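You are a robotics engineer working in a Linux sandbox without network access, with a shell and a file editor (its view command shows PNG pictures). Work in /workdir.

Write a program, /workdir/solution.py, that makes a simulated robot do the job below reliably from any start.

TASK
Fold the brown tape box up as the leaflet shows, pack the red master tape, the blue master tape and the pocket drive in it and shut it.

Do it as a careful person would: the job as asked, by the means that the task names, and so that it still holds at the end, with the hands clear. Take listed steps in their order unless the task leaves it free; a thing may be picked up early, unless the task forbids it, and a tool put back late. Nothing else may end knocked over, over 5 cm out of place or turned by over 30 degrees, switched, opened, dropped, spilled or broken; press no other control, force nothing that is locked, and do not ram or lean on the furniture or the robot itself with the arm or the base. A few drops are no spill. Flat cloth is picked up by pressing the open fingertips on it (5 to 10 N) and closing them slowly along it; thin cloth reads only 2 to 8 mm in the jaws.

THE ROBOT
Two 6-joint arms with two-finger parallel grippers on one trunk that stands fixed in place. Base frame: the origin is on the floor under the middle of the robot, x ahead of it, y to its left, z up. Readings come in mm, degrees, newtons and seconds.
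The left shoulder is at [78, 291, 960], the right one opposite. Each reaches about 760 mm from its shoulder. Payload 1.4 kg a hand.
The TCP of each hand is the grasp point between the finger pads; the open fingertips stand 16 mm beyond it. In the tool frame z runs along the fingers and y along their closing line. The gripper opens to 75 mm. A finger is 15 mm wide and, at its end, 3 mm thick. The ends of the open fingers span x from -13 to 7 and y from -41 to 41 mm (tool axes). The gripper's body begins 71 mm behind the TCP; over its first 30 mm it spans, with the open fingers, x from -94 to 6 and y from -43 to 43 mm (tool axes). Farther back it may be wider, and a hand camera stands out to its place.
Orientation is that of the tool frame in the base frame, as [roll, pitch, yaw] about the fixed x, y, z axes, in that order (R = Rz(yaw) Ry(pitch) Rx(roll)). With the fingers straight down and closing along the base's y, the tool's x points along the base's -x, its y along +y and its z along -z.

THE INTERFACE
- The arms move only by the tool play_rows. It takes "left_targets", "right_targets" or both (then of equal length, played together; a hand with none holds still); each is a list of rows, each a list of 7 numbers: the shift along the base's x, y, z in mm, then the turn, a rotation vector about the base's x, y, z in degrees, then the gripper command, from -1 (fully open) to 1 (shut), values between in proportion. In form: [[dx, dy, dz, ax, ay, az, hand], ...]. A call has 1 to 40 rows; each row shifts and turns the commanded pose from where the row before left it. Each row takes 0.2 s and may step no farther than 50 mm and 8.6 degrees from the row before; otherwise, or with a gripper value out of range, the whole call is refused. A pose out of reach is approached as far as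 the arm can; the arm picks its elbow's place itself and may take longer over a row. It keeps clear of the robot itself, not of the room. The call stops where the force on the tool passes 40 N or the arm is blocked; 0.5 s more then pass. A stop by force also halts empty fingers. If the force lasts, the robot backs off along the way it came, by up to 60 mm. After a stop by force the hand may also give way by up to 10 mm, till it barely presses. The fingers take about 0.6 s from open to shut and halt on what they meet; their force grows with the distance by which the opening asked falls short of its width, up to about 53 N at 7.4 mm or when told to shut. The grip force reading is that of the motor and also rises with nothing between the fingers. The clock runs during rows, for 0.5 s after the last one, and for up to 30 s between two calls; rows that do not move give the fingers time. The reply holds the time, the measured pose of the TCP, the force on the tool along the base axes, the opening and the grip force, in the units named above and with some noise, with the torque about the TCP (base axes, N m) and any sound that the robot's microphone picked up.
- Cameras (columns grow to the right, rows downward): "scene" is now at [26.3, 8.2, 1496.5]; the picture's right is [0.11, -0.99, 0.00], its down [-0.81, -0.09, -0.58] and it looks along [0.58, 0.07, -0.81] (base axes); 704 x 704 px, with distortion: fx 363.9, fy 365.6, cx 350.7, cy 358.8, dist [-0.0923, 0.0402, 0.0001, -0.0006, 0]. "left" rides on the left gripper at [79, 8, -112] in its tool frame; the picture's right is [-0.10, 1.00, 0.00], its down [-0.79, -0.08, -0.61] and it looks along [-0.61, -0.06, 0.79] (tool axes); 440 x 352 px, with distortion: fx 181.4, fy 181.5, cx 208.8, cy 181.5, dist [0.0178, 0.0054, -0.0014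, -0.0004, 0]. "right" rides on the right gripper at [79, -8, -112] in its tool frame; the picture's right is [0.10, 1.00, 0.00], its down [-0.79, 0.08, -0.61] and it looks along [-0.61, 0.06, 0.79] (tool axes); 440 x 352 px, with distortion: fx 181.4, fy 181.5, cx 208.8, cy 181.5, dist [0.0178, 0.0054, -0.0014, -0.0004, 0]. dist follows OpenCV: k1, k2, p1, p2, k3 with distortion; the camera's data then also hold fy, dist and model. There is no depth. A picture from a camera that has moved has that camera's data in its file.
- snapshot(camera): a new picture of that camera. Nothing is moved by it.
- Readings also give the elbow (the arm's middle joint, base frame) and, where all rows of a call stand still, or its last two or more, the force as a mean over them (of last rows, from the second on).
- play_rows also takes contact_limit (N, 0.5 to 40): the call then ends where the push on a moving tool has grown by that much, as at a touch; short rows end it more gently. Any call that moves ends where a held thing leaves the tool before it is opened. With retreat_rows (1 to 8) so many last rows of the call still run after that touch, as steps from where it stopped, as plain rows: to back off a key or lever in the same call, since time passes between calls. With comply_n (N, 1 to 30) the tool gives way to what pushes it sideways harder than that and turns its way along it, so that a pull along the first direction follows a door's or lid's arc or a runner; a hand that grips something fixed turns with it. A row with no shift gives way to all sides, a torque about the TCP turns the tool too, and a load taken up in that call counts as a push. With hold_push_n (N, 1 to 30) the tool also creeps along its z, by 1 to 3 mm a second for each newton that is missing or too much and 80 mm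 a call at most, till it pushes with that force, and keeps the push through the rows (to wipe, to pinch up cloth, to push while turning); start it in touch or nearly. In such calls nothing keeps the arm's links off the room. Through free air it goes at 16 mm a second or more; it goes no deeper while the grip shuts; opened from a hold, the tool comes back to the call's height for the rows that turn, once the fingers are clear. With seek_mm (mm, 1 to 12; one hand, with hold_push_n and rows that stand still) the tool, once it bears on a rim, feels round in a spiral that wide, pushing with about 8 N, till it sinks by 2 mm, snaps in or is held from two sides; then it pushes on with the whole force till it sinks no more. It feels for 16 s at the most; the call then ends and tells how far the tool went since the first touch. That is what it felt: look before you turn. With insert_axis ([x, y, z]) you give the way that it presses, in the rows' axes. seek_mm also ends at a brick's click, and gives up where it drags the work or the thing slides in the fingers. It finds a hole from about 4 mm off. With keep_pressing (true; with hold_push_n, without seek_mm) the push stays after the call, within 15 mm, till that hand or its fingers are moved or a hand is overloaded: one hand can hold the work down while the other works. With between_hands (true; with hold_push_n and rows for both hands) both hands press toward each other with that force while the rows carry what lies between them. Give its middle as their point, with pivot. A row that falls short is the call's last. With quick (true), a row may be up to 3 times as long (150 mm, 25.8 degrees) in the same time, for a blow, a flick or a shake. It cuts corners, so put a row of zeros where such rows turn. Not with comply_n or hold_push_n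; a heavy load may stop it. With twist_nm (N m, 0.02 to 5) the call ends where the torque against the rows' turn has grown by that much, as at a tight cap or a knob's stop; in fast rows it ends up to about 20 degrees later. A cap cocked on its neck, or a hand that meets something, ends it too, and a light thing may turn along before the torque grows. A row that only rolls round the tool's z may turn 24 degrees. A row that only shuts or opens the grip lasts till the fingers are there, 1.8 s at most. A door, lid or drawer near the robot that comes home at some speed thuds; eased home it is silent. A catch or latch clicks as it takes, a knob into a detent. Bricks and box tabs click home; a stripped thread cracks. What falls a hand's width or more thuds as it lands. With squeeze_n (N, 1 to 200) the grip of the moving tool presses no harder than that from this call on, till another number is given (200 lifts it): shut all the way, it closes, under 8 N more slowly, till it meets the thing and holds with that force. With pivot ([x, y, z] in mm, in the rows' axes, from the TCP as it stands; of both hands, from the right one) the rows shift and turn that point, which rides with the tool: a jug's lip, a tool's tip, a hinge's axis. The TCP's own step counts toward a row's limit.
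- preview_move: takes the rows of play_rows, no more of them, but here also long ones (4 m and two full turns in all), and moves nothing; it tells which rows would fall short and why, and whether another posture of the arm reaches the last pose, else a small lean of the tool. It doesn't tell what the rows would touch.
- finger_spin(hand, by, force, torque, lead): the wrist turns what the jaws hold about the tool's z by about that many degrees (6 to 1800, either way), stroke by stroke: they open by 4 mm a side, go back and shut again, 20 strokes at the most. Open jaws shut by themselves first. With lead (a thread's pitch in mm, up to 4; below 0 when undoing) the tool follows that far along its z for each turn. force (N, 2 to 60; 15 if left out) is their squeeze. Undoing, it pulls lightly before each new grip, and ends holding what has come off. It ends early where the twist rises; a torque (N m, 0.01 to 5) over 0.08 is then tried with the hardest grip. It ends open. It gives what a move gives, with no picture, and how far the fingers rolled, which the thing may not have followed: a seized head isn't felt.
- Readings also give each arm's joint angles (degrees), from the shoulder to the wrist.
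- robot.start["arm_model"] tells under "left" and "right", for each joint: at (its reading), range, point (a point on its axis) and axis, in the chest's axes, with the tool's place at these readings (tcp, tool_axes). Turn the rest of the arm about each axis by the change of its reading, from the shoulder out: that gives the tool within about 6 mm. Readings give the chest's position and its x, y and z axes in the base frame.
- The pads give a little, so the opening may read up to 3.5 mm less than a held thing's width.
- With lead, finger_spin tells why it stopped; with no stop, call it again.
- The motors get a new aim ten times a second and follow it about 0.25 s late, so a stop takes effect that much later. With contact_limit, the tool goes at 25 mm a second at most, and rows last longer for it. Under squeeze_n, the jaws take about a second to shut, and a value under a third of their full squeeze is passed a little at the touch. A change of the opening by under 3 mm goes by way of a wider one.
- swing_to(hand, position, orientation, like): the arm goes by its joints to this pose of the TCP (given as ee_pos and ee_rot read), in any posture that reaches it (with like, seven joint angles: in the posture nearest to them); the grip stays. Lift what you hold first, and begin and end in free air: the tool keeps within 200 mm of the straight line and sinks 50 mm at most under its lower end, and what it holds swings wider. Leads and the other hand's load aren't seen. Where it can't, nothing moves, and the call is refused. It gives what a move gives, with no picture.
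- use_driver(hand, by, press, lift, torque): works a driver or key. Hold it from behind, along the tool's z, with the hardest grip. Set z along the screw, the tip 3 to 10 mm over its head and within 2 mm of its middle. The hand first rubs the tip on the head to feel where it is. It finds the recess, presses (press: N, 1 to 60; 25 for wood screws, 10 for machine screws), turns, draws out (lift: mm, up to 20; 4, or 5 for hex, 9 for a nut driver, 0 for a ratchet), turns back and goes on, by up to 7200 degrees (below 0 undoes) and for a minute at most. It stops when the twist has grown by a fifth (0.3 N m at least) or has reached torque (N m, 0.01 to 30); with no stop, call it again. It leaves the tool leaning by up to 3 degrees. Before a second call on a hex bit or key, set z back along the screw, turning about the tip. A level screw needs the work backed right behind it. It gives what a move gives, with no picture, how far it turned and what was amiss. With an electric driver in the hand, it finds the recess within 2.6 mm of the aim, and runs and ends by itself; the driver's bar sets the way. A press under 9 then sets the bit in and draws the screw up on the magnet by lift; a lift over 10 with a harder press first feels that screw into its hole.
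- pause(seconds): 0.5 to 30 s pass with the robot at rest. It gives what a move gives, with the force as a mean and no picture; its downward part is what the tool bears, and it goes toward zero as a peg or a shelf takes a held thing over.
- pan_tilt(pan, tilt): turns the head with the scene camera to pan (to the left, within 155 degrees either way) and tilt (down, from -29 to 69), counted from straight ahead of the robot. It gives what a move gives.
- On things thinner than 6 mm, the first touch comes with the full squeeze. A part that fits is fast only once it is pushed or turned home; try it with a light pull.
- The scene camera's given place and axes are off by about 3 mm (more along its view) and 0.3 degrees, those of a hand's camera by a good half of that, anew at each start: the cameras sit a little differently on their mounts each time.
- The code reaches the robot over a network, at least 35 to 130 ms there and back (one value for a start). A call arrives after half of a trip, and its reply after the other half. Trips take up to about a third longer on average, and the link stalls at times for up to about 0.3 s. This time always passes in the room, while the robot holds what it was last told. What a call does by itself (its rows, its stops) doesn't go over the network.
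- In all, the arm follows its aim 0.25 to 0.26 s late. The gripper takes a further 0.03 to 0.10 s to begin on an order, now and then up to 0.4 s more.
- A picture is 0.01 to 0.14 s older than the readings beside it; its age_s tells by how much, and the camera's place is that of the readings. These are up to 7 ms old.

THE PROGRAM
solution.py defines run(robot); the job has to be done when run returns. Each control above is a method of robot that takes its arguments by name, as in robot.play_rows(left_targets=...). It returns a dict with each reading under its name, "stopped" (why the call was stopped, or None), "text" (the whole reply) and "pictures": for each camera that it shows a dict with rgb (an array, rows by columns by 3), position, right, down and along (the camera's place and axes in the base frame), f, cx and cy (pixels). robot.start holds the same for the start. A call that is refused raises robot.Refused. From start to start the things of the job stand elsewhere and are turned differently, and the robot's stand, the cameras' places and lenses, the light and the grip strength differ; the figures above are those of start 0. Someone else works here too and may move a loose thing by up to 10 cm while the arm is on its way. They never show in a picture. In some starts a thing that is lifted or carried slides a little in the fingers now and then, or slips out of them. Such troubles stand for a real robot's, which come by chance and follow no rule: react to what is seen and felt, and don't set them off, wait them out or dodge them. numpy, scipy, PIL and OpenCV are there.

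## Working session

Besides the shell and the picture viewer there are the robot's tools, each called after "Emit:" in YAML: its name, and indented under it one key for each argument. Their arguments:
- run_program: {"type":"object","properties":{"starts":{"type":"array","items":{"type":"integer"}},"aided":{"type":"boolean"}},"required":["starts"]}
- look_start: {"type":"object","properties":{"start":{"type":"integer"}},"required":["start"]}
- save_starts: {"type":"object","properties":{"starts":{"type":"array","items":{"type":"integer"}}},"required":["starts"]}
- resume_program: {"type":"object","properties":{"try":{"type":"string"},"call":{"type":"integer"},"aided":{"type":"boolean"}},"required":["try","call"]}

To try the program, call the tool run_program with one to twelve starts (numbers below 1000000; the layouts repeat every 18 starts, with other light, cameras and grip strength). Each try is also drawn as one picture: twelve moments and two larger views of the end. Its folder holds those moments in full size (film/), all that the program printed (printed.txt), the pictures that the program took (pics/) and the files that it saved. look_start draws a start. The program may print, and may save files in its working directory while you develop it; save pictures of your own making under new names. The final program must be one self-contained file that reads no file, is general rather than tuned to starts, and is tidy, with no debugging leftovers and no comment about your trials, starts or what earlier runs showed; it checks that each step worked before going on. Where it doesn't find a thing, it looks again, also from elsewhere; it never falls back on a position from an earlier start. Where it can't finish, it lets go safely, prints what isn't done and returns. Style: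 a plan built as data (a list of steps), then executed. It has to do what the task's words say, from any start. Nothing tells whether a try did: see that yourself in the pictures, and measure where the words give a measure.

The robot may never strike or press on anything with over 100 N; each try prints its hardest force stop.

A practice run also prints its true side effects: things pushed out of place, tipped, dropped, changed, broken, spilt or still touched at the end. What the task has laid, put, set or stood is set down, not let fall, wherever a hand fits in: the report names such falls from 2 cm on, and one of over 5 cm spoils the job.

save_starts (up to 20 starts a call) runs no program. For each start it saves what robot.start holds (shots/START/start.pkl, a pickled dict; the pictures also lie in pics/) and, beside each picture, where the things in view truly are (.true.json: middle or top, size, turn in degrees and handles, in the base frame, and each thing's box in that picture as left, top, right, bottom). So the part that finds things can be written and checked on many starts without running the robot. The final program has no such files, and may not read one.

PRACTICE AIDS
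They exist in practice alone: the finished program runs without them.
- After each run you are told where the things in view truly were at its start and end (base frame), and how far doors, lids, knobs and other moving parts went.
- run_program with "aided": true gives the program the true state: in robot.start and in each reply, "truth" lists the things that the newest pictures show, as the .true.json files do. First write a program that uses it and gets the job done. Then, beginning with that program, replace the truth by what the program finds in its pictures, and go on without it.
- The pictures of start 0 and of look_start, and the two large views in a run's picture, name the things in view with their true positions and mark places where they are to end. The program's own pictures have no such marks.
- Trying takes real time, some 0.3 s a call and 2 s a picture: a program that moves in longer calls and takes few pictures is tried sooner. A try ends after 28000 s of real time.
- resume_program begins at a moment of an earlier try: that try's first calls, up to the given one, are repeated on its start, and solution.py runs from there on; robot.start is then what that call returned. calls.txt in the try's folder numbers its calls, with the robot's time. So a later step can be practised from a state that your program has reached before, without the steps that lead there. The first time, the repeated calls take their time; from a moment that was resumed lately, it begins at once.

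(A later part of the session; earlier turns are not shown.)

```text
truly, at the start (base frame, mm): brown tape box middle [503.0, 188.0, 751.0], turned 8.0 degrees; master tape middle [390.0, -104.0, 758.0], turned 150.0 degrees; brown tape box inside top [503.0, 189.0, 753.0], turned 8.0 degrees; master tape middle [473.0, -275.0, 758.0], turned 6.0 degrees; pocket drive middle [512.0, -102.0, 758.0], turned -81.0 degrees; brown tape box left side middle [387.0, 172.0, 751.0], turned to 0.0 degrees (shut 90.0, open 0.0); brown tape box left front ear middle [403.0, 51.0, 751.0], turned to -0.0 degrees (shut 90.0, open 0.0); brown tape box left back ear middle [371.0, 293.0, 751.0], turned to 0.0 degrees (shut 90.0, open 0.0); brown tape box front wall middle [519.0, 66.0, 751.0], turned to -0.0 degrees (shut 90.0, open 0.0); brown tape box wall top middle [523.0, 38.0, 751.0], turned to -0.0 degrees (shut 90.0, open 0.0); brown tape box back wall middle [487.0, 309.0, 751.0], turned to -0.0 degrees (shut 90.0, open 0.0); brown tape box inner wall middle [527.0, 10.0, 751.0], turned to -0.0 degrees (shut 90.0, open 0.0); brown tape box left lid wing middle [365.0, 414.0, 751.0], turned to 0.0 degrees (shut 90.0, open 0.0); brown tape box right side middle [619.0, 203.0, 751.0], turned to 0.0 degrees (shut 90.0, open 0.0); brown tape box lid middle [472.0, 425.0, 751.0], turned to 0.0 degrees (shut 90.0, open 0.0); brown tape box right front ear middle [635.0, 81.0, 751.0], turned to -0.0 degrees (shut 90.0, open 0.0)
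truly, at the end (base frame, mm): brown tape box middle [398.0, -64.0, 751.0], turned 0.0 degrees; master tape middle [435.0, -96.0, 761.0], turned -91.0 degrees; brown tape box inside top [398.0, -62.0, 753.0], turned 0.0 degrees; master tape middle [359.0, -95.0, 761.0], turned 88.0 degrees; pocket drive middle [392.0, -14.0, 761.0], turned 0.0 degrees; brown tape box wall top middle [397.0, -158.0, 803.0], turned to 89.7 degrees (shut 90.0, open 0.0); brown tape box front wall middle [397.0, -161.0, 777.0], turned to 89.4 degrees (shut 90.0, open 0.0); brown tape box inner wall middle [397.0, -154.0, 777.0], turned to 89.5 degrees (shut 90.0, open 0.0); brown tape box lid flap middle [397.0, -149.0, 776.0], turned to 85.7 degrees (shut 90.0, open 0.0); brown tape box right front ear middle [460.0, -158.0, 777.0], turned to 89.6 degrees (shut 90.0, open 0.0)
truly, parts that move: brown tape box left side turns from 90 (shut) to 0 (open) degrees: 0 at the start, 0 to 146.7 on the way, 91.1 at the end; brown tape box left front ear turns from 90 (shut) to 0 (open) degrees: -0 at the start, -23.4 to 152.2 on the way, 89.6 at the end; brown tape box left back ear turns from 90 (shut) to 0 (open) degrees: 0 at the start, -23.7 to 164.4 on the way, 92.5 at the end; brown tape box front wall turns from 90 (shut) to 0 (open) degrees: -0 at the start, -2.8 to 91.3 on the way, 89.4 at the end; brown tape box wall top turns from 90 (shut) to 0 (open) degrees: -0 at the start, -0.2 to 98.6 on the way, 89.7 at the end; brown tape box back wall turns from 90 (shut) to 0 (open) degrees: -0 at the start, -1.5 to 90.5 on the way, 87.7 at the end; brown tape box inner wall turns from 90 (shut) to 0 (open) degrees: -0 at the start, -0 to 109.1 on the way, 89.5 at the end; brown tape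 box left lid wing turns from 90 (shut) to 0 (open) degrees: 0 at the start, 0 to 163.9 on the way, 93.9 at the end
The box is folded, packed and shut.

start 202: the program ran to its end; ended at 914 s after 505 calls; force stops 1, the hardest at 40 N; side effects: none; picture: runs/068_start202/film.png
truly, at the start (base frame, mm): brown tape box middle [394.0, 42.0, 752.0], turned 13.0 degrees; master tape middle [416.0, -272.0, 758.0], turned -10.0 degrees; brown tape box inside top [394.0, 43.0, 753.0], turned 13.0 degrees; master tape middle [473.0, -385.0, 758.0], turned -96.0 degrees; pocket drive middle [329.0, -387.0, 758.0], turned -90.0 degrees; brown tape box left side middle [280.0, 16.0, 752.0], turned to -0.0 degrees (shut 90.0, open 0.0); brown tape box left front ear middle [306.0, -103.0, 752.0], turned to -0.0 degrees (shut 90.0, open 0.0); brown tape box left back ear middle [253.0, 135.0, 752.0], turned to -0.0 degrees (shut 90.0, open 0.0); brown tape box front wall middle [420.0, -78.0, 752.0], turned to -0.0 degrees (shut 90.0, open 0.0); brown tape box wall top middle [427.0, -106.0, 752.0], turned to -0.0 degrees (shut 90.0, open 0.0); brown tape box inner wall middle [433.0, -134.0, 752.0], turned to 0.0 degrees (shut 90.0, open 0.0); brown tape box back wall middle [367.0, 161.0, 752.0], turned to -0.1 degrees (shut 90.0, open 0.0); brown tape box right side middle [508.0, 67.0, 752.0], turned to -0.0 degrees (shut 90.0, open 0.0); brown tape box right front ear middle [535.0, -52.0, 752.0], turned to -0.0 degrees (shut 90.0, open 0.0); brown tape box left lid wing middle [237.0, 256.0, 752.0], turned to 0.0 degrees (shut 90.0, open 0.0); brown tape box right back ear middle [482.0, 186.0, 752.0], turned to -0.0 degrees (shut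 90.0, open 0.0)
truly, at the end (base frame, mm): brown tape box middle [420.0, 142.0, 751.0], turned 12.0 degrees; master tape middle [416.0, -272.0, 758.0], turned -10.0 degrees; brown tape box inside top [419.0, 144.0, 753.0], turned 12.0 degrees; master tape middle [473.0, -385.0, 758.0], turned -96.0 degrees; pocket drive middle [329.0, -387.0, 758.0], turned -90.0 degrees; brown tape box left lid wing middle [266.0, 358.0, 752.0], turned to 0.1 degrees (shut 90.0, open 0.0); brown tape box lid flap middle [349.0, 487.0, 752.0], turned to 0.3 degrees (shut 90.0, open 0.0); brown tape box lid middle [371.0, 377.0, 752.0], turned to -0.0 degrees (shut 90.0, open 0.0); brown tape box left back ear middle [337.0, 219.0, 780.0], turned to 93.0 degrees (shut 90.0, open 0.0); brown tape box back wall middle [395.0, 262.0, 752.0], turned to 0.0 degrees (shut 90.0, open 0.0); brown tape box right lid wing middle [475.0, 402.0, 752.0], turned to 0.0 degrees (shut 90.0, open 0.0); brown tape box right back ear middle [465.0, 247.0, 779.0], turned to 90.4 degrees (shut 90.0, open 0.0); brown tape box left side middle [328.0, 123.0, 777.0], turned to 84.7 degrees (shut 90.0, open 0.0)
truly, parts that move: brown tape box left side turns from 90 (shut) to 0 (open) degrees: -0 at the start, -0 to 146.8 on the way, 84.7 at the end; brown tape box left front ear turns from 90 (shut) to 0 (open) degrees: -0 at the start, -23.8 to 151.4 on the way, 86.1 at the end; brown tape box left back ear turns from 90 (shut) to 0 (open) degrees: -0 at the start, -24.1 to 164.5 on the way, 93 at the end; brown tape box front wall turns from 90 (shut) to 0 (open) degrees: -0 at the start, -2.4 to 91.5 on the way, 52.8 at the end; brown tape box wall top turns from 90 (shut) to 0 (open) degrees: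 -0 at the start, -0.2 to 76.2 on the way, 42.8 at the end; brown tape box inner wall turns from 90 (shut) to 0 (open) degrees: 0 at the start, 0 to 116.6 on the way, 68.8 at the end; brown tape box back wall turns from 90 (shut) to 0 (open) degrees: -0.1 at the start, -1.5 to 2.8 on the way, 0 at the end; brown tape box right side turns from 90 (shut) to 0 (open) degrees: -0 at the start, -0 to 144.9 on the way, 84.8 at the end
trouble: the inner wall did not lock
trouble: the inner wall did not lock
trouble: the inner wall did not lock
trouble: the inner wall did not lock
trouble: the inner wall did not lock
trouble: a move was stopped: stopped in row 1 (right hand): the force on the tool passed its limit at 40 N (the readings are from after the stop); the commanded pose is now the measured one
Not done: roll and lock the front wall; fold up the far wing; fold up the near wing; fold up the flap; pack the red tape; pack the blue tape; pack the pocket drive; press the front wall home; shut the lid (a move was stopped: stopped in row 1 (right hand): the force on the tool passed its limit at 40 N (the readings are from after the stop); the commanded pose is now the measured one).

start 203: the program ran to its end; ended at 1306 s after 663 calls; force stops 1, the hardest at 40 N; side effects: none; picture: runs/068_start203/film.png
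truly, at the start (base frame, mm): brown tape box middle [461.0, 178.0, 751.0], turned -19.0 degrees; master tape middle [380.0, -98.0, 758.0], turned 16.0 degrees; brown tape box inside top [461.0, 180.0, 753.0], turned -19.0 degrees; master tape middle [622.0, -43.0, 758.0], turned -172.0 degrees; pocket drive middle [559.0, -135.0, 758.0], turned -16.0 degrees; brown tape box left front ear middle [310.0, 101.0, 751.0], turned to -0.0 degrees (shut 90.0, open 0.0); brown tape box left side middle [350.0, 217.0, 751.0], turned to 0.0 degrees (shut 90.0, open 0.0); brown tape box inner wall middle [402.0, 9.0, 751.0], turned to 0.0 degrees (shut 90.0, open 0.0); brown tape box front wall middle [420.0, 63.0, 751.0], turned to -0.0 degrees (shut 90.0, open 0.0); brown tape box wall top middle [411.0, 36.0, 751.0], turned to 0.0 degrees (shut 90.0, open 0.0); brown tape box left back ear middle [390.0, 332.0, 751.0], turned to 0.0 degrees (shut 90.0, open 0.0); brown tape box right front ear middle [531.0, 24.0, 751.0], turned to -0.0 degrees (shut 90.0, open 0.0); brown tape box back wall middle [501.0, 294.0, 751.0], turned to -0.0 degrees (shut 90.0, open 0.0); brown tape box right side middle [571.0, 140.0, 751.0], turned to 0.0 degrees (shut 90.0, open 0.0); brown tape box right back ear middle [611.0, 255.0, 751.0], turned to 0.0 degrees (shut 90.0, open 0.0); brown tape box left lid wing middle [439.0, 443.0, 751.0], turned to 0.0 degrees (shut 90.0, open 0.0)
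truly, at the end (base frame, mm): brown tape box middle [400.0, -60.0, 751.0], turned 0.0 degrees; master tape middle [435.0, -93.0, 761.0], turned 90.0 degrees; brown tape box inside top [400.0, -58.0, 753.0], turned 0.0 degrees; master tape middle [359.0, -91.0, 761.0], turned -90.0 degrees; pocket drive middle [394.0, -10.0, 761.0], turned 0.0 degrees; brown tape box wall top middle [400.0, -154.0, 802.0], turned to 91.3 degrees (shut 90.0, open 0.0); brown tape box front wall middle [400.0, -157.0, 777.0], turned to 89.5 degrees (shut 90.0, open 0.0); brown tape box inner wall middle [400.0, -150.0, 777.0], turned to 87.9 degrees (shut 90.0, open 0.0); brown tape box lid flap middle [400.0, -145.0, 776.0], turned to 85.6 degrees (shut 90.0, open 0.0)
truly, parts that move: brown tape box left front ear turns from 90 (shut) to 0 (open) degrees: -0 at the start, -10.9 to 152.5 on the way, 89.6 at the end; brown tape box left side turns from 90 (shut) to 0 (open) degrees: 0 at the start, 0 to 139.2 on the way, 90.7 at the end; brown tape box inner wall turns from 90 (shut) to 0 (open) degrees: 0 at the start, 0 to 109.6 on the way, 87.9 at the end; brown tape box front wall turns from 90 (shut) to 0 (open) degrees: -0 at the start, -3 to 90.6 on the way, 89.5 at the end; brown tape box wall top turns from 90 (shut) to 0 (open) degrees: 0 at the start, -0.2 to 98.7 on the way, 91.3 at the end; brown tape box left back ear turns from 90 (shut) to 0 (open) degrees: 0 at the start, -10.9 to 164.6 on the way, 92.5 at the end; brown tape box right front ear turns from 90 (shut) to 0 (open) degrees: -0 at the start, -43.6 to 151.8 on the way, 89.6 at the end; brown tape box back wall turns from 90 (shut) to 0 (open) degrees: -0 at the start, -1.6 to 90.5 on the way, 87.6 at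 the end
The box is folded, packed and shut.

start 204: the program ran to its end; ended at 1275 s after 672 calls; force stops 1, the hardest at 40 N; side effects: none; picture: runs/068_start204/film.png
truly, at the start (base frame, mm): brown tape box middle [478.0, 157.0, 751.0], turned 3.0 degrees; master tape middle [557.0, -254.0, 758.0], turned -25.0 degrees; brown tape box inside top [478.0, 159.0, 753.0], turned 3.0 degrees; master tape middle [648.0, -42.0, 758.0], turned 125.0 degrees; pocket drive middle [460.0, -130.0, 758.0], turned -90.0 degrees; brown tape box left side middle [361.0, 150.0, 751.0], turned to 0.0 degrees (shut 90.0, open 0.0); brown tape box left front ear middle [368.0, 28.0, 751.0], turned to -0.0 degrees (shut 90.0, open 0.0); brown tape box left back ear middle [354.0, 272.0, 751.0], turned to 0.0 degrees (shut 90.0, open 0.0); brown tape box front wall middle [485.0, 35.0, 751.0], turned to -0.0 degrees (shut 90.0, open 0.0); brown tape box wall top middle [487.0, 7.0, 751.0], turned to -0.0 degrees (shut 90.0, open 0.0); brown tape box inner wall middle [489.0, -22.0, 751.0], turned to 0.0 degrees (shut 90.0, open 0.0); brown tape box back wall middle [471.0, 279.0, 751.0], turned to -0.0 degrees (shut 90.0, open 0.0); brown tape box left lid wing middle [356.0, 393.0, 751.0], turned to 0.0 degrees (shut 90.0, open 0.0); brown tape box right side middle [595.0, 164.0, 751.0], turned to 0.0 degrees (shut 90.0, open 0.0); brown tape box right front ear middle [602.0, 42.0, 751.0], turned to -0.0 degrees (shut 90.0, open 0.0); brown tape box lid middle [464.0, 396.0, 751.0], turned to 0.0 degrees (shut 90.0, open 0.0)
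truly, at the end (base frame, mm): brown tape box middle [425.0, -65.0, 751.0], turned 0.0 degrees; master tape middle [458.0, -97.0, 761.0], turned 89.0 degrees; brown tape box inside top [425.0, -63.0, 753.0], turned 0.0 degrees; master tape middle [383.0, -97.0, 761.0], turned 90.0 degrees; pocket drive middle [417.0, -16.0, 761.0], turned -1.0 degrees; brown tape box wall top middle [424.0, -158.0, 803.0], turned to 89.5 degrees (shut 90.0, open 0.0); brown tape box front wall middle [424.0, -162.0, 777.0], turned to 89.4 degrees (shut 90.0, open 0.0); brown tape box inner wall middle [424.0, -155.0, 777.0], turned to 89.7 degrees (shut 90.0, open 0.0); brown tape box lid flap middle [424.0, -150.0, 775.0], turned to 85.4 degrees (shut 90.0, open 0.0)
truly, parts that move: brown tape box left side turns from 90 (shut) to 0 (open) degrees: 0 at the start, 0 to 137.5 on the way, 89.9 at the end; brown tape box left front ear turns from 90 (shut) to 0 (open) degrees: -0 at the start, -5.9 to 151.7 on the way, 89.6 at the end; brown tape box left back ear turns from 90 (shut) to 0 (open) degrees: 0 at the start, -5.9 to 164.6 on the way, 92.5 at the end; brown tape box front wall turns from 90 (shut) to 0 (open) degrees: -0 at the start, -4.2 to 91.2 on the way, 89.4 at the end; brown tape box wall top turns from 90 (shut) to 0 (open) degrees: -0 at the start, -0.2 to 97.3 on the way, 89.5 at the end; brown tape box inner wall turns from 90 (shut) to 0 (open) degrees: 0 at the start, 0 to 109.8 on the way, 89.7 at the end; brown tape box back wall turns from 90 (shut) to 0 (open) degrees: -0 at the start, -1.3 to 1.7 on the way, 0 at the end; brown tape box left lid wing turns from 90 (shut) to 0 (open) degrees: 0 at the start, 0 to 164.5 on the way, 93.4 at the end
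The box is folded, packed and shut.

start 205: the program ran to its end; ended at 1276 s after 653 calls; force stops 2, the hardest at 40 N; side effects: none; picture: runs/068_start205/film.png
truly, at the start (base frame, mm): brown tape box middle [472.0, 62.0, 751.0], turned 14.0 degrees; master tape middle [368.0, -218.0, 758.0], turned 171.0 degrees; brown tape box inside top [472.0, 64.0, 753.0], turned 14.0 degrees; master tape middle [503.0, -296.0, 758.0], turned -176.0 degrees; pocket drive middle [621.0, -168.0, 758.0], turned -153.0 degrees; brown tape box left side middle [358.0, 33.0, 751.0], turned to 0.0 degrees (shut 90.0, open 0.0); brown tape box left back ear middle [329.0, 151.0, 751.0], turned to 0.0 degrees (shut 90.0, open 0.0); brown tape box left front ear middle [389.0, -85.0, 751.0], turned to -0.0 degrees (shut 90.0, open 0.0); brown tape box inner wall middle [516.0, -112.0, 751.0], turned to -0.0 degrees (shut 90.0, open 0.0); brown tape box wall top middle [509.0, -84.0, 751.0], turned to -0.0 degrees (shut 90.0, open 0.0); brown tape box left lid wing middle [308.0, 271.0, 751.0], turned to 0.0 degrees (shut 90.0, open 0.0); brown tape box back wall middle [442.0, 181.0, 751.0], turned to -0.0 degrees (shut 90.0, open 0.0); brown tape box front wall middle [502.0, -56.0, 751.0], turned to -0.0 degrees (shut 90.0, open 0.0); brown tape box lid middle [413.0, 294.0, 751.0], turned to 0.0 degrees (shut 90.0, open 0.0); brown tape box right side middle [586.0, 91.0, 751.0], turned to 0.0 degrees (shut 90.0, open 0.0); brown tape box right back ear middle [555.0, 209.0, 751.0], turned to 0.0 degrees (shut 90.0, open 0.0)
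truly, at the end (base frame, mm): brown tape box middle [397.0, -65.0, 751.0], turned 0.0 degrees; master tape middle [433.0, -96.0, 761.0], turned -90.0 degrees; brown tape box inside top [397.0, -63.0, 753.0], turned 0.0 degrees; master tape middle [355.0, -96.0, 761.0], turned -90.0 degrees; pocket drive middle [387.0, -12.0, 761.0], turned 179.0 degrees; brown tape box wall top middle [396.0, -158.0, 803.0], turned to 89.5 degrees (shut 90.0, open 0.0); brown tape box front wall middle [396.0, -161.0, 777.0], turned to 89.4 degrees (shut 90.0, open 0.0); brown tape box inner wall middle [396.0, -154.0, 777.0], turned to 89.7 degrees (shut 90.0, open 0.0); brown tape box lid flap middle [396.0, -150.0, 775.0], turned to 85.4 degrees (shut 90.0, open 0.0); brown tape box right front ear middle [459.0, -158.0, 777.0], turned to 89.6 degrees (shut 90.0, open 0.0); brown tape box left side middle [305.0, -64.0, 777.0], turned to 90.4 degrees (shut 90.0, open 0.0)
truly, parts that move: brown tape box left side turns from 90 (shut) to 0 (open) degrees: 0 at the start, 0 to 143.8 on the way, 90.4 at the end; brown tape box left back ear turns from 90 (shut) to 0 (open) degrees: 0 at the start, -16.2 to 164.9 on the way, 92.7 at the end; brown tape box left front ear turns from 90 (shut) to 0 (open) degrees: -0 at the start, -16.1 to 152 on the way, 89.6 at the end; brown tape box inner wall turns from 90 (shut) to 0 (open) degrees: -0 at the start, -0.1 to 109.9 on the way, 89.7 at the end; brown tape box wall top turns from 90 (shut) to 0 (open) degrees: -0 at the start, -0.3 to 99.8 on the way, 89.5 at the end; brown tape box left lid wing turns from 90 (shut) to 0 (open) degrees: 0 at the start, 0 to 161.8 on the way, 91.9 at the end; brown tape box back wall turns from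 90 (shut) to 0 (open) degrees: -0 at the start, -0.9 to 90.5 on the way, 87.7 at the end; brown tape box front wall turns from 90 (shut) to 0 (open) degrees: -0 at the start, -1.3 to 91.2 on the way, 89.4 at the end
trouble: the inner wall did not lock
The box is folded, packed and shut.

start 206: the program ran to its end; ended at 1338 s after 708 calls; force stops 1, the hardest at 40 N; side effects: none; picture: runs/068_start206/film.png
truly, at the start (base frame, mm): brown tape box middle [341.0, 257.0, 751.0], turned 13.0 degrees; master tape middle [255.0, -68.0, 758.0], turned -76.0 degrees; brown tape box inside top [340.0, 258.0, 753.0], turned 13.0 degrees; master tape middle [389.0, -7.0, 758.0], turned 40.0 degrees; pocket drive middle [542.0, -41.0, 758.0], turned 97.0 degrees; brown tape box left side middle [226.0, 231.0, 751.0], turned to 0.0 degrees (shut 90.0, open 0.0); brown tape box left front ear middle [253.0, 112.0, 751.0], turned to -0.0 degrees (shut 90.0, open 0.0); brown tape box inner wall middle [380.0, 82.0, 751.0], turned to -0.0 degrees (shut 90.0, open 0.0); brown tape box front wall middle [367.0, 137.0, 751.0], turned to -0.0 degrees (shut 90.0, open 0.0); brown tape box wall top middle [374.0, 109.0, 751.0], turned to -0.0 degrees (shut 90.0, open 0.0); brown tape box back wall middle [314.0, 376.0, 751.0], turned to -0.0 degrees (shut 90.0, open 0.0); brown tape box right side middle [455.0, 282.0, 751.0], turned to 0.0 degrees (shut 90.0, open 0.0); brown tape box left back ear middle [200.0, 350.0, 751.0], turned to 0.0 degrees (shut 90.0, open 0.0); brown tape box right front ear middle [482.0, 163.0, 751.0], turned to -0.0 degrees (shut 90.0, open 0.0); brown tape box right back ear middle [428.0, 401.0, 751.0],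 turned to 0.0 degrees (shut 90.0, open 0.0); brown tape box lid middle [288.0, 490.0, 751.0], turned to 0.0 degrees (shut 90.0, open 0.0)
truly, at the end (base frame, mm): brown tape box middle [397.0, -73.0, 751.0], turned 0.0 degrees; master tape middle [435.0, -106.0, 761.0], turned 88.0 degrees; brown tape box inside top [397.0, -71.0, 753.0], turned 0.0 degrees; master tape middle [357.0, -110.0, 761.0], turned 90.0 degrees; pocket drive middle [391.0, -23.0, 761.0], turned 179.0 degrees; brown tape box wall top middle [397.0, -167.0, 803.0], turned to 87.7 degrees (shut 90.0, open 0.0); brown tape box front wall middle [397.0, -170.0, 777.0], turned to 89.4 degrees (shut 90.0, open 0.0); brown tape box inner wall middle [397.0, -163.0, 778.0], turned to 91.5 degrees (shut 90.0, open 0.0); brown tape box lid flap middle [397.0, -158.0, 775.0], turned to 85.4 degrees (shut 90.0, open 0.0); brown tape box left side middle [306.0, -73.0, 777.0], turned to 89.8 degrees (shut 90.0, open 0.0); brown tape box right front ear middle [459.0, -167.0, 777.0], turned to 89.6 degrees (shut 90.0, open 0.0)
truly, parts that move: brown tape box left side turns from 90 (shut) to 0 (open) degrees: 0 at the start, 0 to 145.4 on the way, 89.8 at the end; brown tape box left front ear turns from 90 (shut) to 0 (open) degrees: -0 at the start, -25.1 to 151.6 on the way, 89.6 at the end; brown tape box inner wall turns from 90 (shut) to 0 (open) degrees: -0 at the start, -0 to 110 on the way, 91.5 at the end; brown tape box front wall turns from 90 (shut) to 0 (open) degrees: -0 at the start, -5 to 91.3 on the way, 89.4 at the end; brown tape box wall top turns from 90 (shut) to 0 (open) degrees: -0 at the start, -0.2 to 98.3 on the way, 87.7 at the end; brown tape box back wall turns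 from 90 (shut) to 0 (open) degrees: -0 at the start, -1.2 to 1.6 on the way, 0 at the end; brown tape box right side turns from 90 (shut) to 0 (open) degrees: 0 at the start, 0 to 142.1 on the way, 89.6 at the end; brown tape box left back ear turns from 90 (shut) to 0 (open) degrees: 0 at the start, -25.1 to 164.7 on the way, 92.8 at the end
The box is folded, packed and shut.

start 207: the program ran to its end; ended at 1329 s after 692 calls; force stops 3, the hardest at 40 N; side effects: none; picture: runs/068_start207/film.png
truly, at the start (base frame, mm): brown tape box middle [299.0, 153.0, 751.0], turned -14.0 degrees; master tape middle [229.0, -148.0, 758.0], turned -53.0 degrees; brown tape box inside top [300.0, 154.0, 753.0], turned -14.0 degrees; master tape middle [291.0, -273.0, 758.0], turned -155.0 degrees; pocket drive middle [460.0, -122.0, 758.0], turned -17.0 degrees; brown tape box front wall middle [270.0, 34.0, 751.0], turned to -0.0 degrees (shut 90.0, open 0.0); brown tape box right side middle [413.0, 125.0, 751.0], turned to 0.0 degrees (shut 90.0, open 0.0); brown tape box wall top middle [263.0, 6.0, 751.0], turned to -0.0 degrees (shut 90.0, open 0.0); brown tape box right front ear middle [384.0, 6.0, 751.0], turned to -0.0 degrees (shut 90.0, open 0.0); brown tape box inner wall middle [256.0, -22.0, 751.0], turned to 0.0 degrees (shut 90.0, open 0.0); brown tape box left side middle [185.0, 181.0, 751.0], turned to 0.0 degrees (shut 90.0, open 0.0); brown tape box left front ear middle [156.0, 61.0, 751.0], turned to -0.0 degrees (shut 90.0, open 0.0); brown tape box back wall middle [328.0, 271.0, 751.0], turned to -0.0 degrees (shut 90.0, open 0.0); brown tape box right back ear middle [442.0, 243.0, 751.0], turned to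 0.0 degrees (shut 90.0, open 0.0); brown tape box left back ear middle [215.0, 299.0, 751.0], turned to 0.0 degrees (shut 90.0, open 0.0); brown tape box lid middle [356.0, 385.0, 751.0], turned to 0.0 degrees (shut 90.0, open 0.0)
truly, at the end (base frame, mm): brown tape box middle [398.0, -70.0, 751.0], turned 0.0 degrees; master tape middle [433.0, -100.0, 761.0], turned 90.0 degrees; brown tape box inside top [398.0, -69.0, 753.0], turned 0.0 degrees; master tape middle [357.0, -100.0, 761.0], turned -89.0 degrees; pocket drive middle [390.0, -20.0, 761.0], turned -1.0 degrees; brown tape box wall top middle [398.0, -164.0, 802.0], turned to 91.5 degrees (shut 90.0, open 0.0); brown tape box front wall middle [398.0, -167.0, 777.0], turned to 89.4 degrees (shut 90.0, open 0.0); brown tape box inner wall middle [398.0, -160.0, 777.0], turned to 87.7 degrees (shut 90.0, open 0.0); brown tape box lid flap middle [398.0, -156.0, 775.0], turned to 85.4 degrees (shut 90.0, open 0.0); brown tape box right front ear middle [460.0, -164.0, 777.0], turned to 89.6 degrees (shut 90.0, open 0.0); brown tape box left side middle [306.0, -70.0, 777.0], turned to 89.8 degrees (shut 90.0, open 0.0)
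truly, parts that move: brown tape box front wall turns from 90 (shut) to 0 (open) degrees: -0 at the start, -7.4 to 90.6 on the way, 89.4 at the end; brown tape box right side turns from 90 (shut) to 0 (open) degrees: 0 at the start, 0 to 149.5 on the way, 89.6 at the end; brown tape box wall top turns from 90 (shut) to 0 (open) degrees: -0 at the start, -0.1 to 98.1 on the way, 91.5 at the end; brown tape box right front ear turns from 90 (shut) to 0 (open) degrees: -0 at the start, -31.8 to 152.2 on the way, 89.6 at the end; brown tape box inner wall turns from 90 (shut) to 0 (open) degrees: 0 at the start, -0.1 to 110.2 on the way, 87.7 at the end; brown tape box left side turns from 90 (shut) to 0 (open) degrees: 0 at the start, 0 to 142.5 on the way, 89.8 at the end; brown tape box left front ear turns from 90 (shut) to 0 (open) degrees: -0 at the start, -17.2 to 148.5 on the way, 89.6 at the end; brown tape box back wall turns from 90 (shut) to 0 (open) degrees: -0 at the start, -0.8 to 1.8 on the way, 0 at the end
trouble: a move was stopped: stopped in row 16 (right hand): the held thing left the tool; the commanded pose is now the measured one
The box is folded, packed and shut.

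start 208: the program ran to its end; ended at 1201 s after 615 calls; force stops 0; side effects: none; picture: runs/068_start208/film.png
truly, at the start (base frame, mm): brown tape box middle [530.0, 78.0, 751.0], turned 27.0 degrees; master tape middle [407.0, -374.0, 758.0], turned -90.0 degrees; brown tape box inside top [529.0, 80.0, 753.0], turned 27.0 degrees; master tape middle [476.0, -271.0, 758.0], turned -92.0 degrees; pocket drive middle [602.0, -180.0, 758.0], turned 155.0 degrees; brown tape box left back ear middle [370.0, 132.0, 751.0], turned to 0.0 degrees (shut 90.0, open 0.0); brown tape box left side middle [426.0, 24.0, 751.0], turned to 0.0 degrees (shut 90.0, open 0.0); brown tape box left lid wing middle [323.0, 244.0, 751.0], turned to 0.0 degrees (shut 90.0, open 0.0); brown tape box left front ear middle [482.0, -84.0, 751.0], turned to -0.0 degrees (shut 90.0, open 0.0); brown tape box back wall middle [473.0, 187.0, 751.0], turned to -0.0 degrees (shut 90.0, open 0.0); brown tape box lid middle [419.0, 291.0, 751.0], turned to 0.0 degrees (shut 90.0, open 0.0); brown tape box front wall middle [586.0, -30.0, 751.0], turned to -0.0 degrees (shut 90.0, open 0.0); brown tape box wall top middle [599.0, -56.0, 751.0], turned to -0.0 degrees (shut 90.0, open 0.0); brown tape box inner wall middle [612.0, -81.0, 751.0], turned to -0.0 degrees (shut 90.0, open 0.0); brown tape box lid flap middle [367.0, 390.0, 751.0], turned to 0.0 degrees (shut 90.0, open 0.0); brown tape box right back ear middle [577.0, 240.0, 751.0], turned to 0.0 degrees (shut 90.0, open 0.0)
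truly, at the end (base frame, mm): brown tape box middle [407.0, -71.0, 751.0], turned -1.0 degrees; master tape middle [443.0, -103.0, 761.0], turned 90.0 degrees; brown tape box inside top [407.0, -69.0, 753.0], turned -1.0 degrees; master tape middle [365.0, -101.0, 761.0], turned -91.0 degrees; pocket drive middle [399.0, -21.0, 761.0], turned 180.0 degrees; brown tape box wall top middle [406.0, -165.0, 803.0], turned to 88.8 degrees (shut 90.0, open 0.0); brown tape box front wall middle [406.0, -168.0, 777.0], turned to 89.4 degrees (shut 90.0, open 0.0); brown tape box inner wall middle [406.0, -161.0, 778.0], turned to 90.4 degrees (shut 90.0, open 0.0); brown tape box lid flap middle [406.0, -156.0, 775.0], turned to 85.4 degrees (shut 90.0, open 0.0); brown tape box left side middle [315.0, -70.0, 777.0], turned to 89.7 degrees (shut 90.0, open 0.0); brown tape box right front ear middle [468.0, -165.0, 777.0], turned to 89.6 degrees (shut 90.0, open 0.0)
truly, parts that move: brown tape box left back ear turns from 90 (shut) to 0 (open) degrees: 0 at the start, -24.8 to 164.5 on the way, 92.5 at the end; brown tape box left side turns from 90 (shut) to 0 (open) degrees: 0 at the start, 0 to 145.2 on the way, 89.7 at the end; brown tape box left lid wing turns from 90 (shut) to 0 (open) degrees: 0 at the start, 0 to 156 on the way, 89.2 at the end; brown tape box left front ear turns from 90 (shut) to 0 (open) degrees: -0 at the start, -24.9 to 152.2 on the way, 89.6 at the end; brown tape box back wall turns from 90 (shut) to 0 (open) degrees: -0 at the start, -1.8 to 1.6 on the way, 0 at the end; brown tape box lid turns from 90 (shut) to 0 (open) degrees: 0 at the start, -0.2 to 94.4 on the way, 94.4 at the end; brown tape box front wall turns from 90 (shut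) to 0 (open) degrees: -0 at the start, -3.1 to 91.2 on the way, 89.4 at the end; brown tape box wall top turns from 90 (shut) to 0 (open) degrees: -0 at the start, -0.2 to 98.4 on the way, 88.8 at the end
The box is folded, packed and shut.

start 209: the program ran to its end; ended at 1124 s after 571 calls; force stops 0; side effects: none; picture: runs/068_start209/film.png
truly, at the start (base frame, mm): brown tape box middle [345.0, 273.0, 751.0], turned -25.0 degrees; master tape middle [404.0, -179.0, 758.0], turned 56.0 degrees; brown tape box inside top [346.0, 274.0, 753.0], turned -25.0 degrees; master tape middle [376.0, -44.0, 758.0], turned -145.0 degrees; pocket drive middle [517.0, -44.0, 758.0], turned 165.0 degrees; brown tape box front wall middle [293.0, 162.0, 751.0], turned to -0.0 degrees (shut 90.0, open 0.0); brown tape box wall top middle [280.0, 136.0, 751.0], turned to 0.0 degrees (shut 90.0, open 0.0); brown tape box left side middle [239.0, 323.0, 751.0], turned to 0.0 degrees (shut 90.0, open 0.0); brown tape box left front ear middle [187.0, 212.0, 751.0], turned to -0.0 degrees (shut 90.0, open 0.0); brown tape box right side middle [451.0, 223.0, 751.0], turned to 0.0 degrees (shut 90.0, open 0.0); brown tape box inner wall middle [268.0, 110.0, 751.0], turned to 0.0 degrees (shut 90.0, open 0.0); brown tape box right front ear middle [398.0, 112.0, 751.0], turned to -0.0 degrees (shut 90.0, open 0.0); brown tape box back wall middle [397.0, 383.0, 751.0], turned to -0.0 degrees (shut 90.0, open 0.0); brown tape box left back ear middle [291.0, 433.0, 751.0], turned to 0.0 degrees (shut 90.0, open 0.0); brown tape box right back ear middle [503.0, 333.0, 751.0], turned to 0.0 degrees (shut 90.0, open 0.0); brown tape box lid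 middle [447.0, 489.0, 751.0], turned to 0.0 degrees (shut 90.0, open 0.0)
truly, at the end (base frame, mm): brown tape box middle [404.0, -57.0, 751.0], turned 0.0 degrees; master tape middle [439.0, -87.0, 761.0], turned 91.0 degrees; brown tape box inside top [404.0, -55.0, 753.0], turned 0.0 degrees; master tape middle [362.0, -88.0, 761.0], turned -90.0 degrees; pocket drive middle [400.0, -3.0, 761.0], turned 180.0 degrees; brown tape box wall top middle [403.0, -150.0, 803.0], turned to 90.4 degrees (shut 90.0, open 0.0); brown tape box front wall middle [403.0, -154.0, 777.0], turned to 89.4 degrees (shut 90.0, open 0.0); brown tape box inner wall middle [403.0, -147.0, 777.0], turned to 88.8 degrees (shut 90.0, open 0.0); brown tape box lid flap middle [403.0, -142.0, 775.0], turned to 85.4 degrees (shut 90.0, open 0.0)
truly, parts that move: brown tape box front wall turns from 90 (shut) to 0 (open) degrees: -0 at the start, -2.3 to 90.8 on the way, 89.4 at the end; brown tape box wall top turns from 90 (shut) to 0 (open) degrees: 0 at the start, -0.2 to 98.4 on the way, 90.4 at the end; brown tape box left side turns from 90 (shut) to 0 (open) degrees: 0 at the start, 0 to 144.4 on the way, 89.9 at the end; brown tape box left front ear turns from 90 (shut) to 0 (open) degrees: -0 at the start, -22.3 to 151.8 on the way, 89.6 at the end; brown tape box right side turns from 90 (shut) to 0 (open) degrees: 0 at the start, 0 to 150.7 on the way, 89.6 at the end; brown tape box inner wall turns from 90 (shut) to 0 (open) degrees: 0 at the start, 0 to 108.8 on the way, 88.8 at the end; brown tape box right front ear turns from 90 (shut) to 0 (open) degrees: -0 at the start, -36.4 to 152.1 on the way, 89.6 at the end; brown tape box back wall turns from 90 (shut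) to 0 (open) degrees: -0 at the start, -1.4 to 1.6 on the way, 0 at the end
The box is folded, packed and shut.
```

```bash
cd /workdir && cmp solution.py /tmp/solution_065.py && sed -n 1634,1845p solution.py
```

```text
# ---------------------------------------------------------------- the things to pack

GRIP_HEIGHT = 6.0
SPARE_SPOTS = [vec(x, y) for x in range(300, 470, 20) for y in range(-230, -500, -20)]
DRAGS = [length * vec(cosd(way), sind(way)) for length in (35, 60, 90, 125) for way in range(0, 360, 15)]
PAD_SIDE = -200.0       # behind the mat and to the right of this y the desk bears a raised pad


def grasp_of(job, pose):
    """The grasp from above that the right hand can take of a thing at a pose, if any."""
    x, y, yaw = pose
    grasps = [Goal(vec(x, y, TABLE + GRIP_HEIGHT), rz(wrap(yaw, 180) + spin) @ DOWN, OPEN) for spin in (0, -180, 180)]
    return next((goal for goal in grasps if x > 265 and job.rig.reaches("right", goal, 8)), None)


def crowding(job, name, spot):
    """By how much a thing at a spot would come too near the blank, the other things, the desk's edge and the pad."""
    outside = vec(job.desk_edge + MAT_DEPTH - 8 - spot[0], spot[1] - PAD_SIDE)
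    pad = np.linalg.norm(np.maximum(outside, 0)) + 2 * min(outside.max(), 0)
    lacks = [55 - gap_to_box(job, spot), 2 * (job.desk_edge + 65 - spot[0]), 55 - pad]
    lacks += [112 - np.linalg.norm(spot - pose[:2]) for other, pose in job.items.items() if other != name and other not in job.packed]
    return np.maximum(lacks, 0).sum()


def spare_spot(job, name):
    """A free place on the desk, well within the right hand's reach."""
    return min(SPARE_SPOTS, key=lambda spot: crowding(job, name, spot) + max(0, 80 - gap_to_box(job, spot))
               + 0.08 * np.linalg.norm(spot - job.items[name][:2]))


def gap_to_box(job, spot):
    """How far a spot lies outside the flat blank."""
    x, y, _ = job.box.local(vec(*spot[:2], TABLE))
    return min(np.hypot(max(abs(x) - half, 0), max(front - y, y - 371, 0)) for half, front in ((143, -154), (93, -208)))


def in_the_way(job, name):
    x, y, _ = job.items[name]
    return gap_to_box(job, (x, y)) < 62 or not grasp_of(job, job.items[name]) or (y > -175 and abs(x - job.station("walls")[0]) < 215)


def sight(job, name, goal):
    """Hovers over a thing and looks; says whether it lies where it was taken to be. In doubt the head's camera decides."""
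    hover, expected = goal.but(place=vec(*goal.place[:2], TABLE + 75)), job.items[name]
    job.rig.travel(right=hover)
    view = job.eyes.take("right")
    score, found = job.eyes.refine(view, name, expected, 32.0)
    if score > (0.33 if alike(found, expected, 15) else 0.58):
        job.items[name] = found
        return alike(found, expected, 20)
    job.find_items()
    job.rig.travel(right=hover)
    return alike(job.items[name], expected, 8)


def alike(pose, other, reach):
    return np.linalg.norm(pose[:2] - other[:2]) < reach and abs(wrap(pose[2] - other[2], 180)) < 1.6 * reach


def touching(job, spot, height=THICK, elbow=15):
    """The right hand's shut fingertips over a spot of the desk."""
    place = vec(*spot[:2], TABLE + height)
    return Goal(place, ry(12) @ DOWN, 0) if spot[0] < 300 else fingertips_on(job.rig, "right", place, elbow)


def drag_cost(job, name, shift):
    crowded = [crowding(job, name, job.items[name][:2] + share * shift) for share in np.linspace(0.2, 1, 5)]
    return max(crowded) + np.mean(crowded) + 0.1 * np.linalg.norm(shift)


def drag_item(job, name):
    """Presses a fingertip on a thing and drags it to where it can be grasped, or toward there."""
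    pose = job.items[name]

    def short(shift):
        spot = pose[:2] + shift
        within = all(grasp_of(job, pose + np.append(shift + more * unit(shift), turned)) for more, turned in ((-14, -6), (-14, 6), (22, 0)))
        return 0 if within else max(5, np.linalg.norm(spot - shoulder("right")[:2]) - 485, 295 - spot[0])
    useful = [shift for shift in DRAGS if short(shift) <= max(0, short(vec(0, 0)) - 45)] or DRAGS
    shift = min(useful, key=lambda shift: 2 * short(shift) + drag_cost(job, name, shift))
    slide_item(job, name, touching(job, pose[:2] - 11 * unit(shift)), shift, 15.0)


def hook_item(job, name):
    """Draws a thing in by its far edge with the slanting finger, since the outstretched arm presses too lightly to drag it.

    The stroke is so short that a finger that slips stays on top of the thing.
    """
    pose = job.items[name]
    inward = atan2d(*(shoulder("right") - pose)[1::-1])
    way = min((vec(cosd(inward + off), sind(inward + off)) for off in (0, -12, 12)), key=lambda way: round(drag_cost(job, name, 45 * way)))
    half = 0.5 / np.max(np.abs(way @ rz(pose[2])[:2, :2]) / ITEMS[name])
    starts = [touching(job, pose[:2] - back * way, THICK - 3, 4) for back in np.arange(half + 12, 0, -3)]
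    start = next((goal for goal in starts if job.rig.reaches("right", goal, 4)), starts[-1])
    slide_item(job, name, start, way * (np.linalg.norm(start.place[:2] - pose[:2]) + half - 18), 7.0)


def slide_item(job, name, start, shift, push):
    job.rig.go("right", start.but(place=start.place + 35 * Z, rows=3))
    slide(job.rig, "right", start, vec(*shift, 0), push, 0.45)
    job.items[name] = job.items[name] + vec(*shift, 0)
    job.find_items()


def draw_in(job, name):
    """Brings a thing that is too far or too near to be grasped some way into reach."""
    if sight(job, name, touching(job, job.items[name]).but(opening=OPEN)):
        far = np.linalg.norm(job.items[name][:2] - shoulder("right")[:2]) > 640
        (hook_item if far else drag_item)(job, name)


def pick_up(job, name):
    """Grasps a thing and lifts it a little; says whether that was done."""
    rig, grasp = job.rig, grasp_of(job, job.items[name])
    if grasp is None:
        draw_in(job, name)
        return False
    grasp = sight(job, name, grasp) and grasp_of(job, job.items[name])
    if not grasp:
        return False
    rig.aim("right", grasp.but(place=grasp.place + 36 * Z), grasp.but(place=grasp.place + 20 * Z, pace=8.0))
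    rig.go("right", grasp.but(pace=8.0), grasp.but(rows=1))
    shut = grasp.but(opening=0)
    rig.go("right", shut, shut.but(rows=4))
    if abs(rig.width("right") - ITEMS[name][1] + 1) > 5:
        job.misled[name] += [job.items[name]] * (rig.width("right") < 10)
        rig.go("right", grasp.but(rows=3), grasp.but(place=grasp.place + 40 * Z))
        job.find_items()
        return False
    rig.carrying = name
    rig.go("right", shut.but(place=grasp.place + 24 * Z, pace=10.0))
    return True


def carry(job, name, goal):
    """Carries the thing that is held low over the desk, in case it slips, but well clear of the box and the other things."""
    way = np.linspace(job.rig.where("right")[:2], goal.place[:2], 12)
    crosses = any(np.linalg.norm(way - pose[:2], axis=1).min() < 105 for other, pose in job.items.items() if other != name)
    job.rig.travel(74.0 if gap_to_box(job, way[0]) == 0 else 48.0 if crosses else 30.0, right=goal)


def set_down(job, name, goal):
    """Lowers the thing that is held until it rests, and lets go; if it hangs askew, a light grip lets it settle."""
    rig, loose = job.rig, goal.but(opening=ITEMS[name][1] + 7)
    short = lambda: rig.where("right")[2] - goal.place[2]
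    if rig.width("right") < 30:
        raise Trouble("the %s slipped out of the hand" % name)
    rig.go("right", goal.but(place=goal.place + 10 * Z, pace=14.0), goal.but(pace=6.0), goal.but(force=-1.0 * Z, rows=2))
    if 7 < short() < 32:
        rig.go("right", goal.but(force=-2.0 * Z, rows=8), squeeze=3)
    if short() > 15:
        raise Trouble("the %s came down on something" % name)
    rig.carrying = None
    rig.go("right", loose.but(rows=3), loose.but(place=goal.place + 66 * Z, pace=14.0), squeeze=200)


def put_aside(job, name):
    goal = Goal(vec(*spare_spot(job, name), TABLE + GRIP_HEIGHT), DOWN, 0)
    carry(job, name, goal.but(place=goal.place + 24 * Z))
    set_down(job, name, goal)
    job.items[name] = vec(*goal.place[:2], 0)
    job.find_items()


def clear_desk(job):
    """Puts the things that lie on the blank, or where it will be worked on, aside."""
    job.find_items()
    for _ in range(16):
        if job.rig.carrying:
            put_aside(job, job.rig.carrying)
        names = [name for name in ITEMS if in_the_way(job, name)]
        if not names:
            return
        pick_up(job, min(names, key=lambda name: job.items[name][0]))
    raise Trouble("the things could not be put aside")


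def lies_at(job, name, pose):
    """Whether a thing shows at a pose, to the right hand's camera or else to the head's."""
    view = job.eyes.take("right")
    return job.eyes.refine(view, name, pose, 24.0)[0] > 0.33 or job.eyes.refine(job.overview(), name, pose, 24.0)[0] > 0.25


def pack(job, name, x, y, spin):
    """Lays a thing at its place in the box; one that is still in the hand from a failed attempt is grasped anew."""
    rig = job.rig
    if rig.carrying:
        job.find_items()
        put_aside(job, name)
    bring_box(job, job.station("packing"))
    job.find_items()
    if not any(pick_up(job, name) for _ in range(8)):
        raise Trouble("the %s could not be picked up" % name)
    put = lambda y, height: Goal(job.box.at(x, y, height), job.box.axes @ rz(spin) @ DOWN, 0)
    if job.box.local(rig.where("right"))[1] < -150:
        carry(job, name, put(-190, 30))
    job.approach("right", lambda: put(y, 74), height=74.0)
    rig.go("right", put(y, 74))
    set_down(job, name, put(y, CARD + GRIP_HEIGHT))
    job.eyes.moved(spread=2.0)
    job.items[name] = vec(*put(y, 0).place[:2], job.eyes.pose[2] + spin)
    if not lies_at(job, name, job.items[name]):
        raise Trouble("the %s is not to be seen in the box" % name)
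    job.packed.append(name)


# ---------------------------------------------------------------- the lid

LID_SHUT = {"back wall": 90, "lid": 90, "flap": 90}
LID_SPRUNG = [{"back wall": wall, "lid": lid, "flap": 66} for wall, lid in ((88, 76), (86, 58), (68, 52), (50, 46), (50, 12), (12, 0))]
LOW_HINGE, TOP_HINGE = (96, 1.5), (96, 52.5)
```

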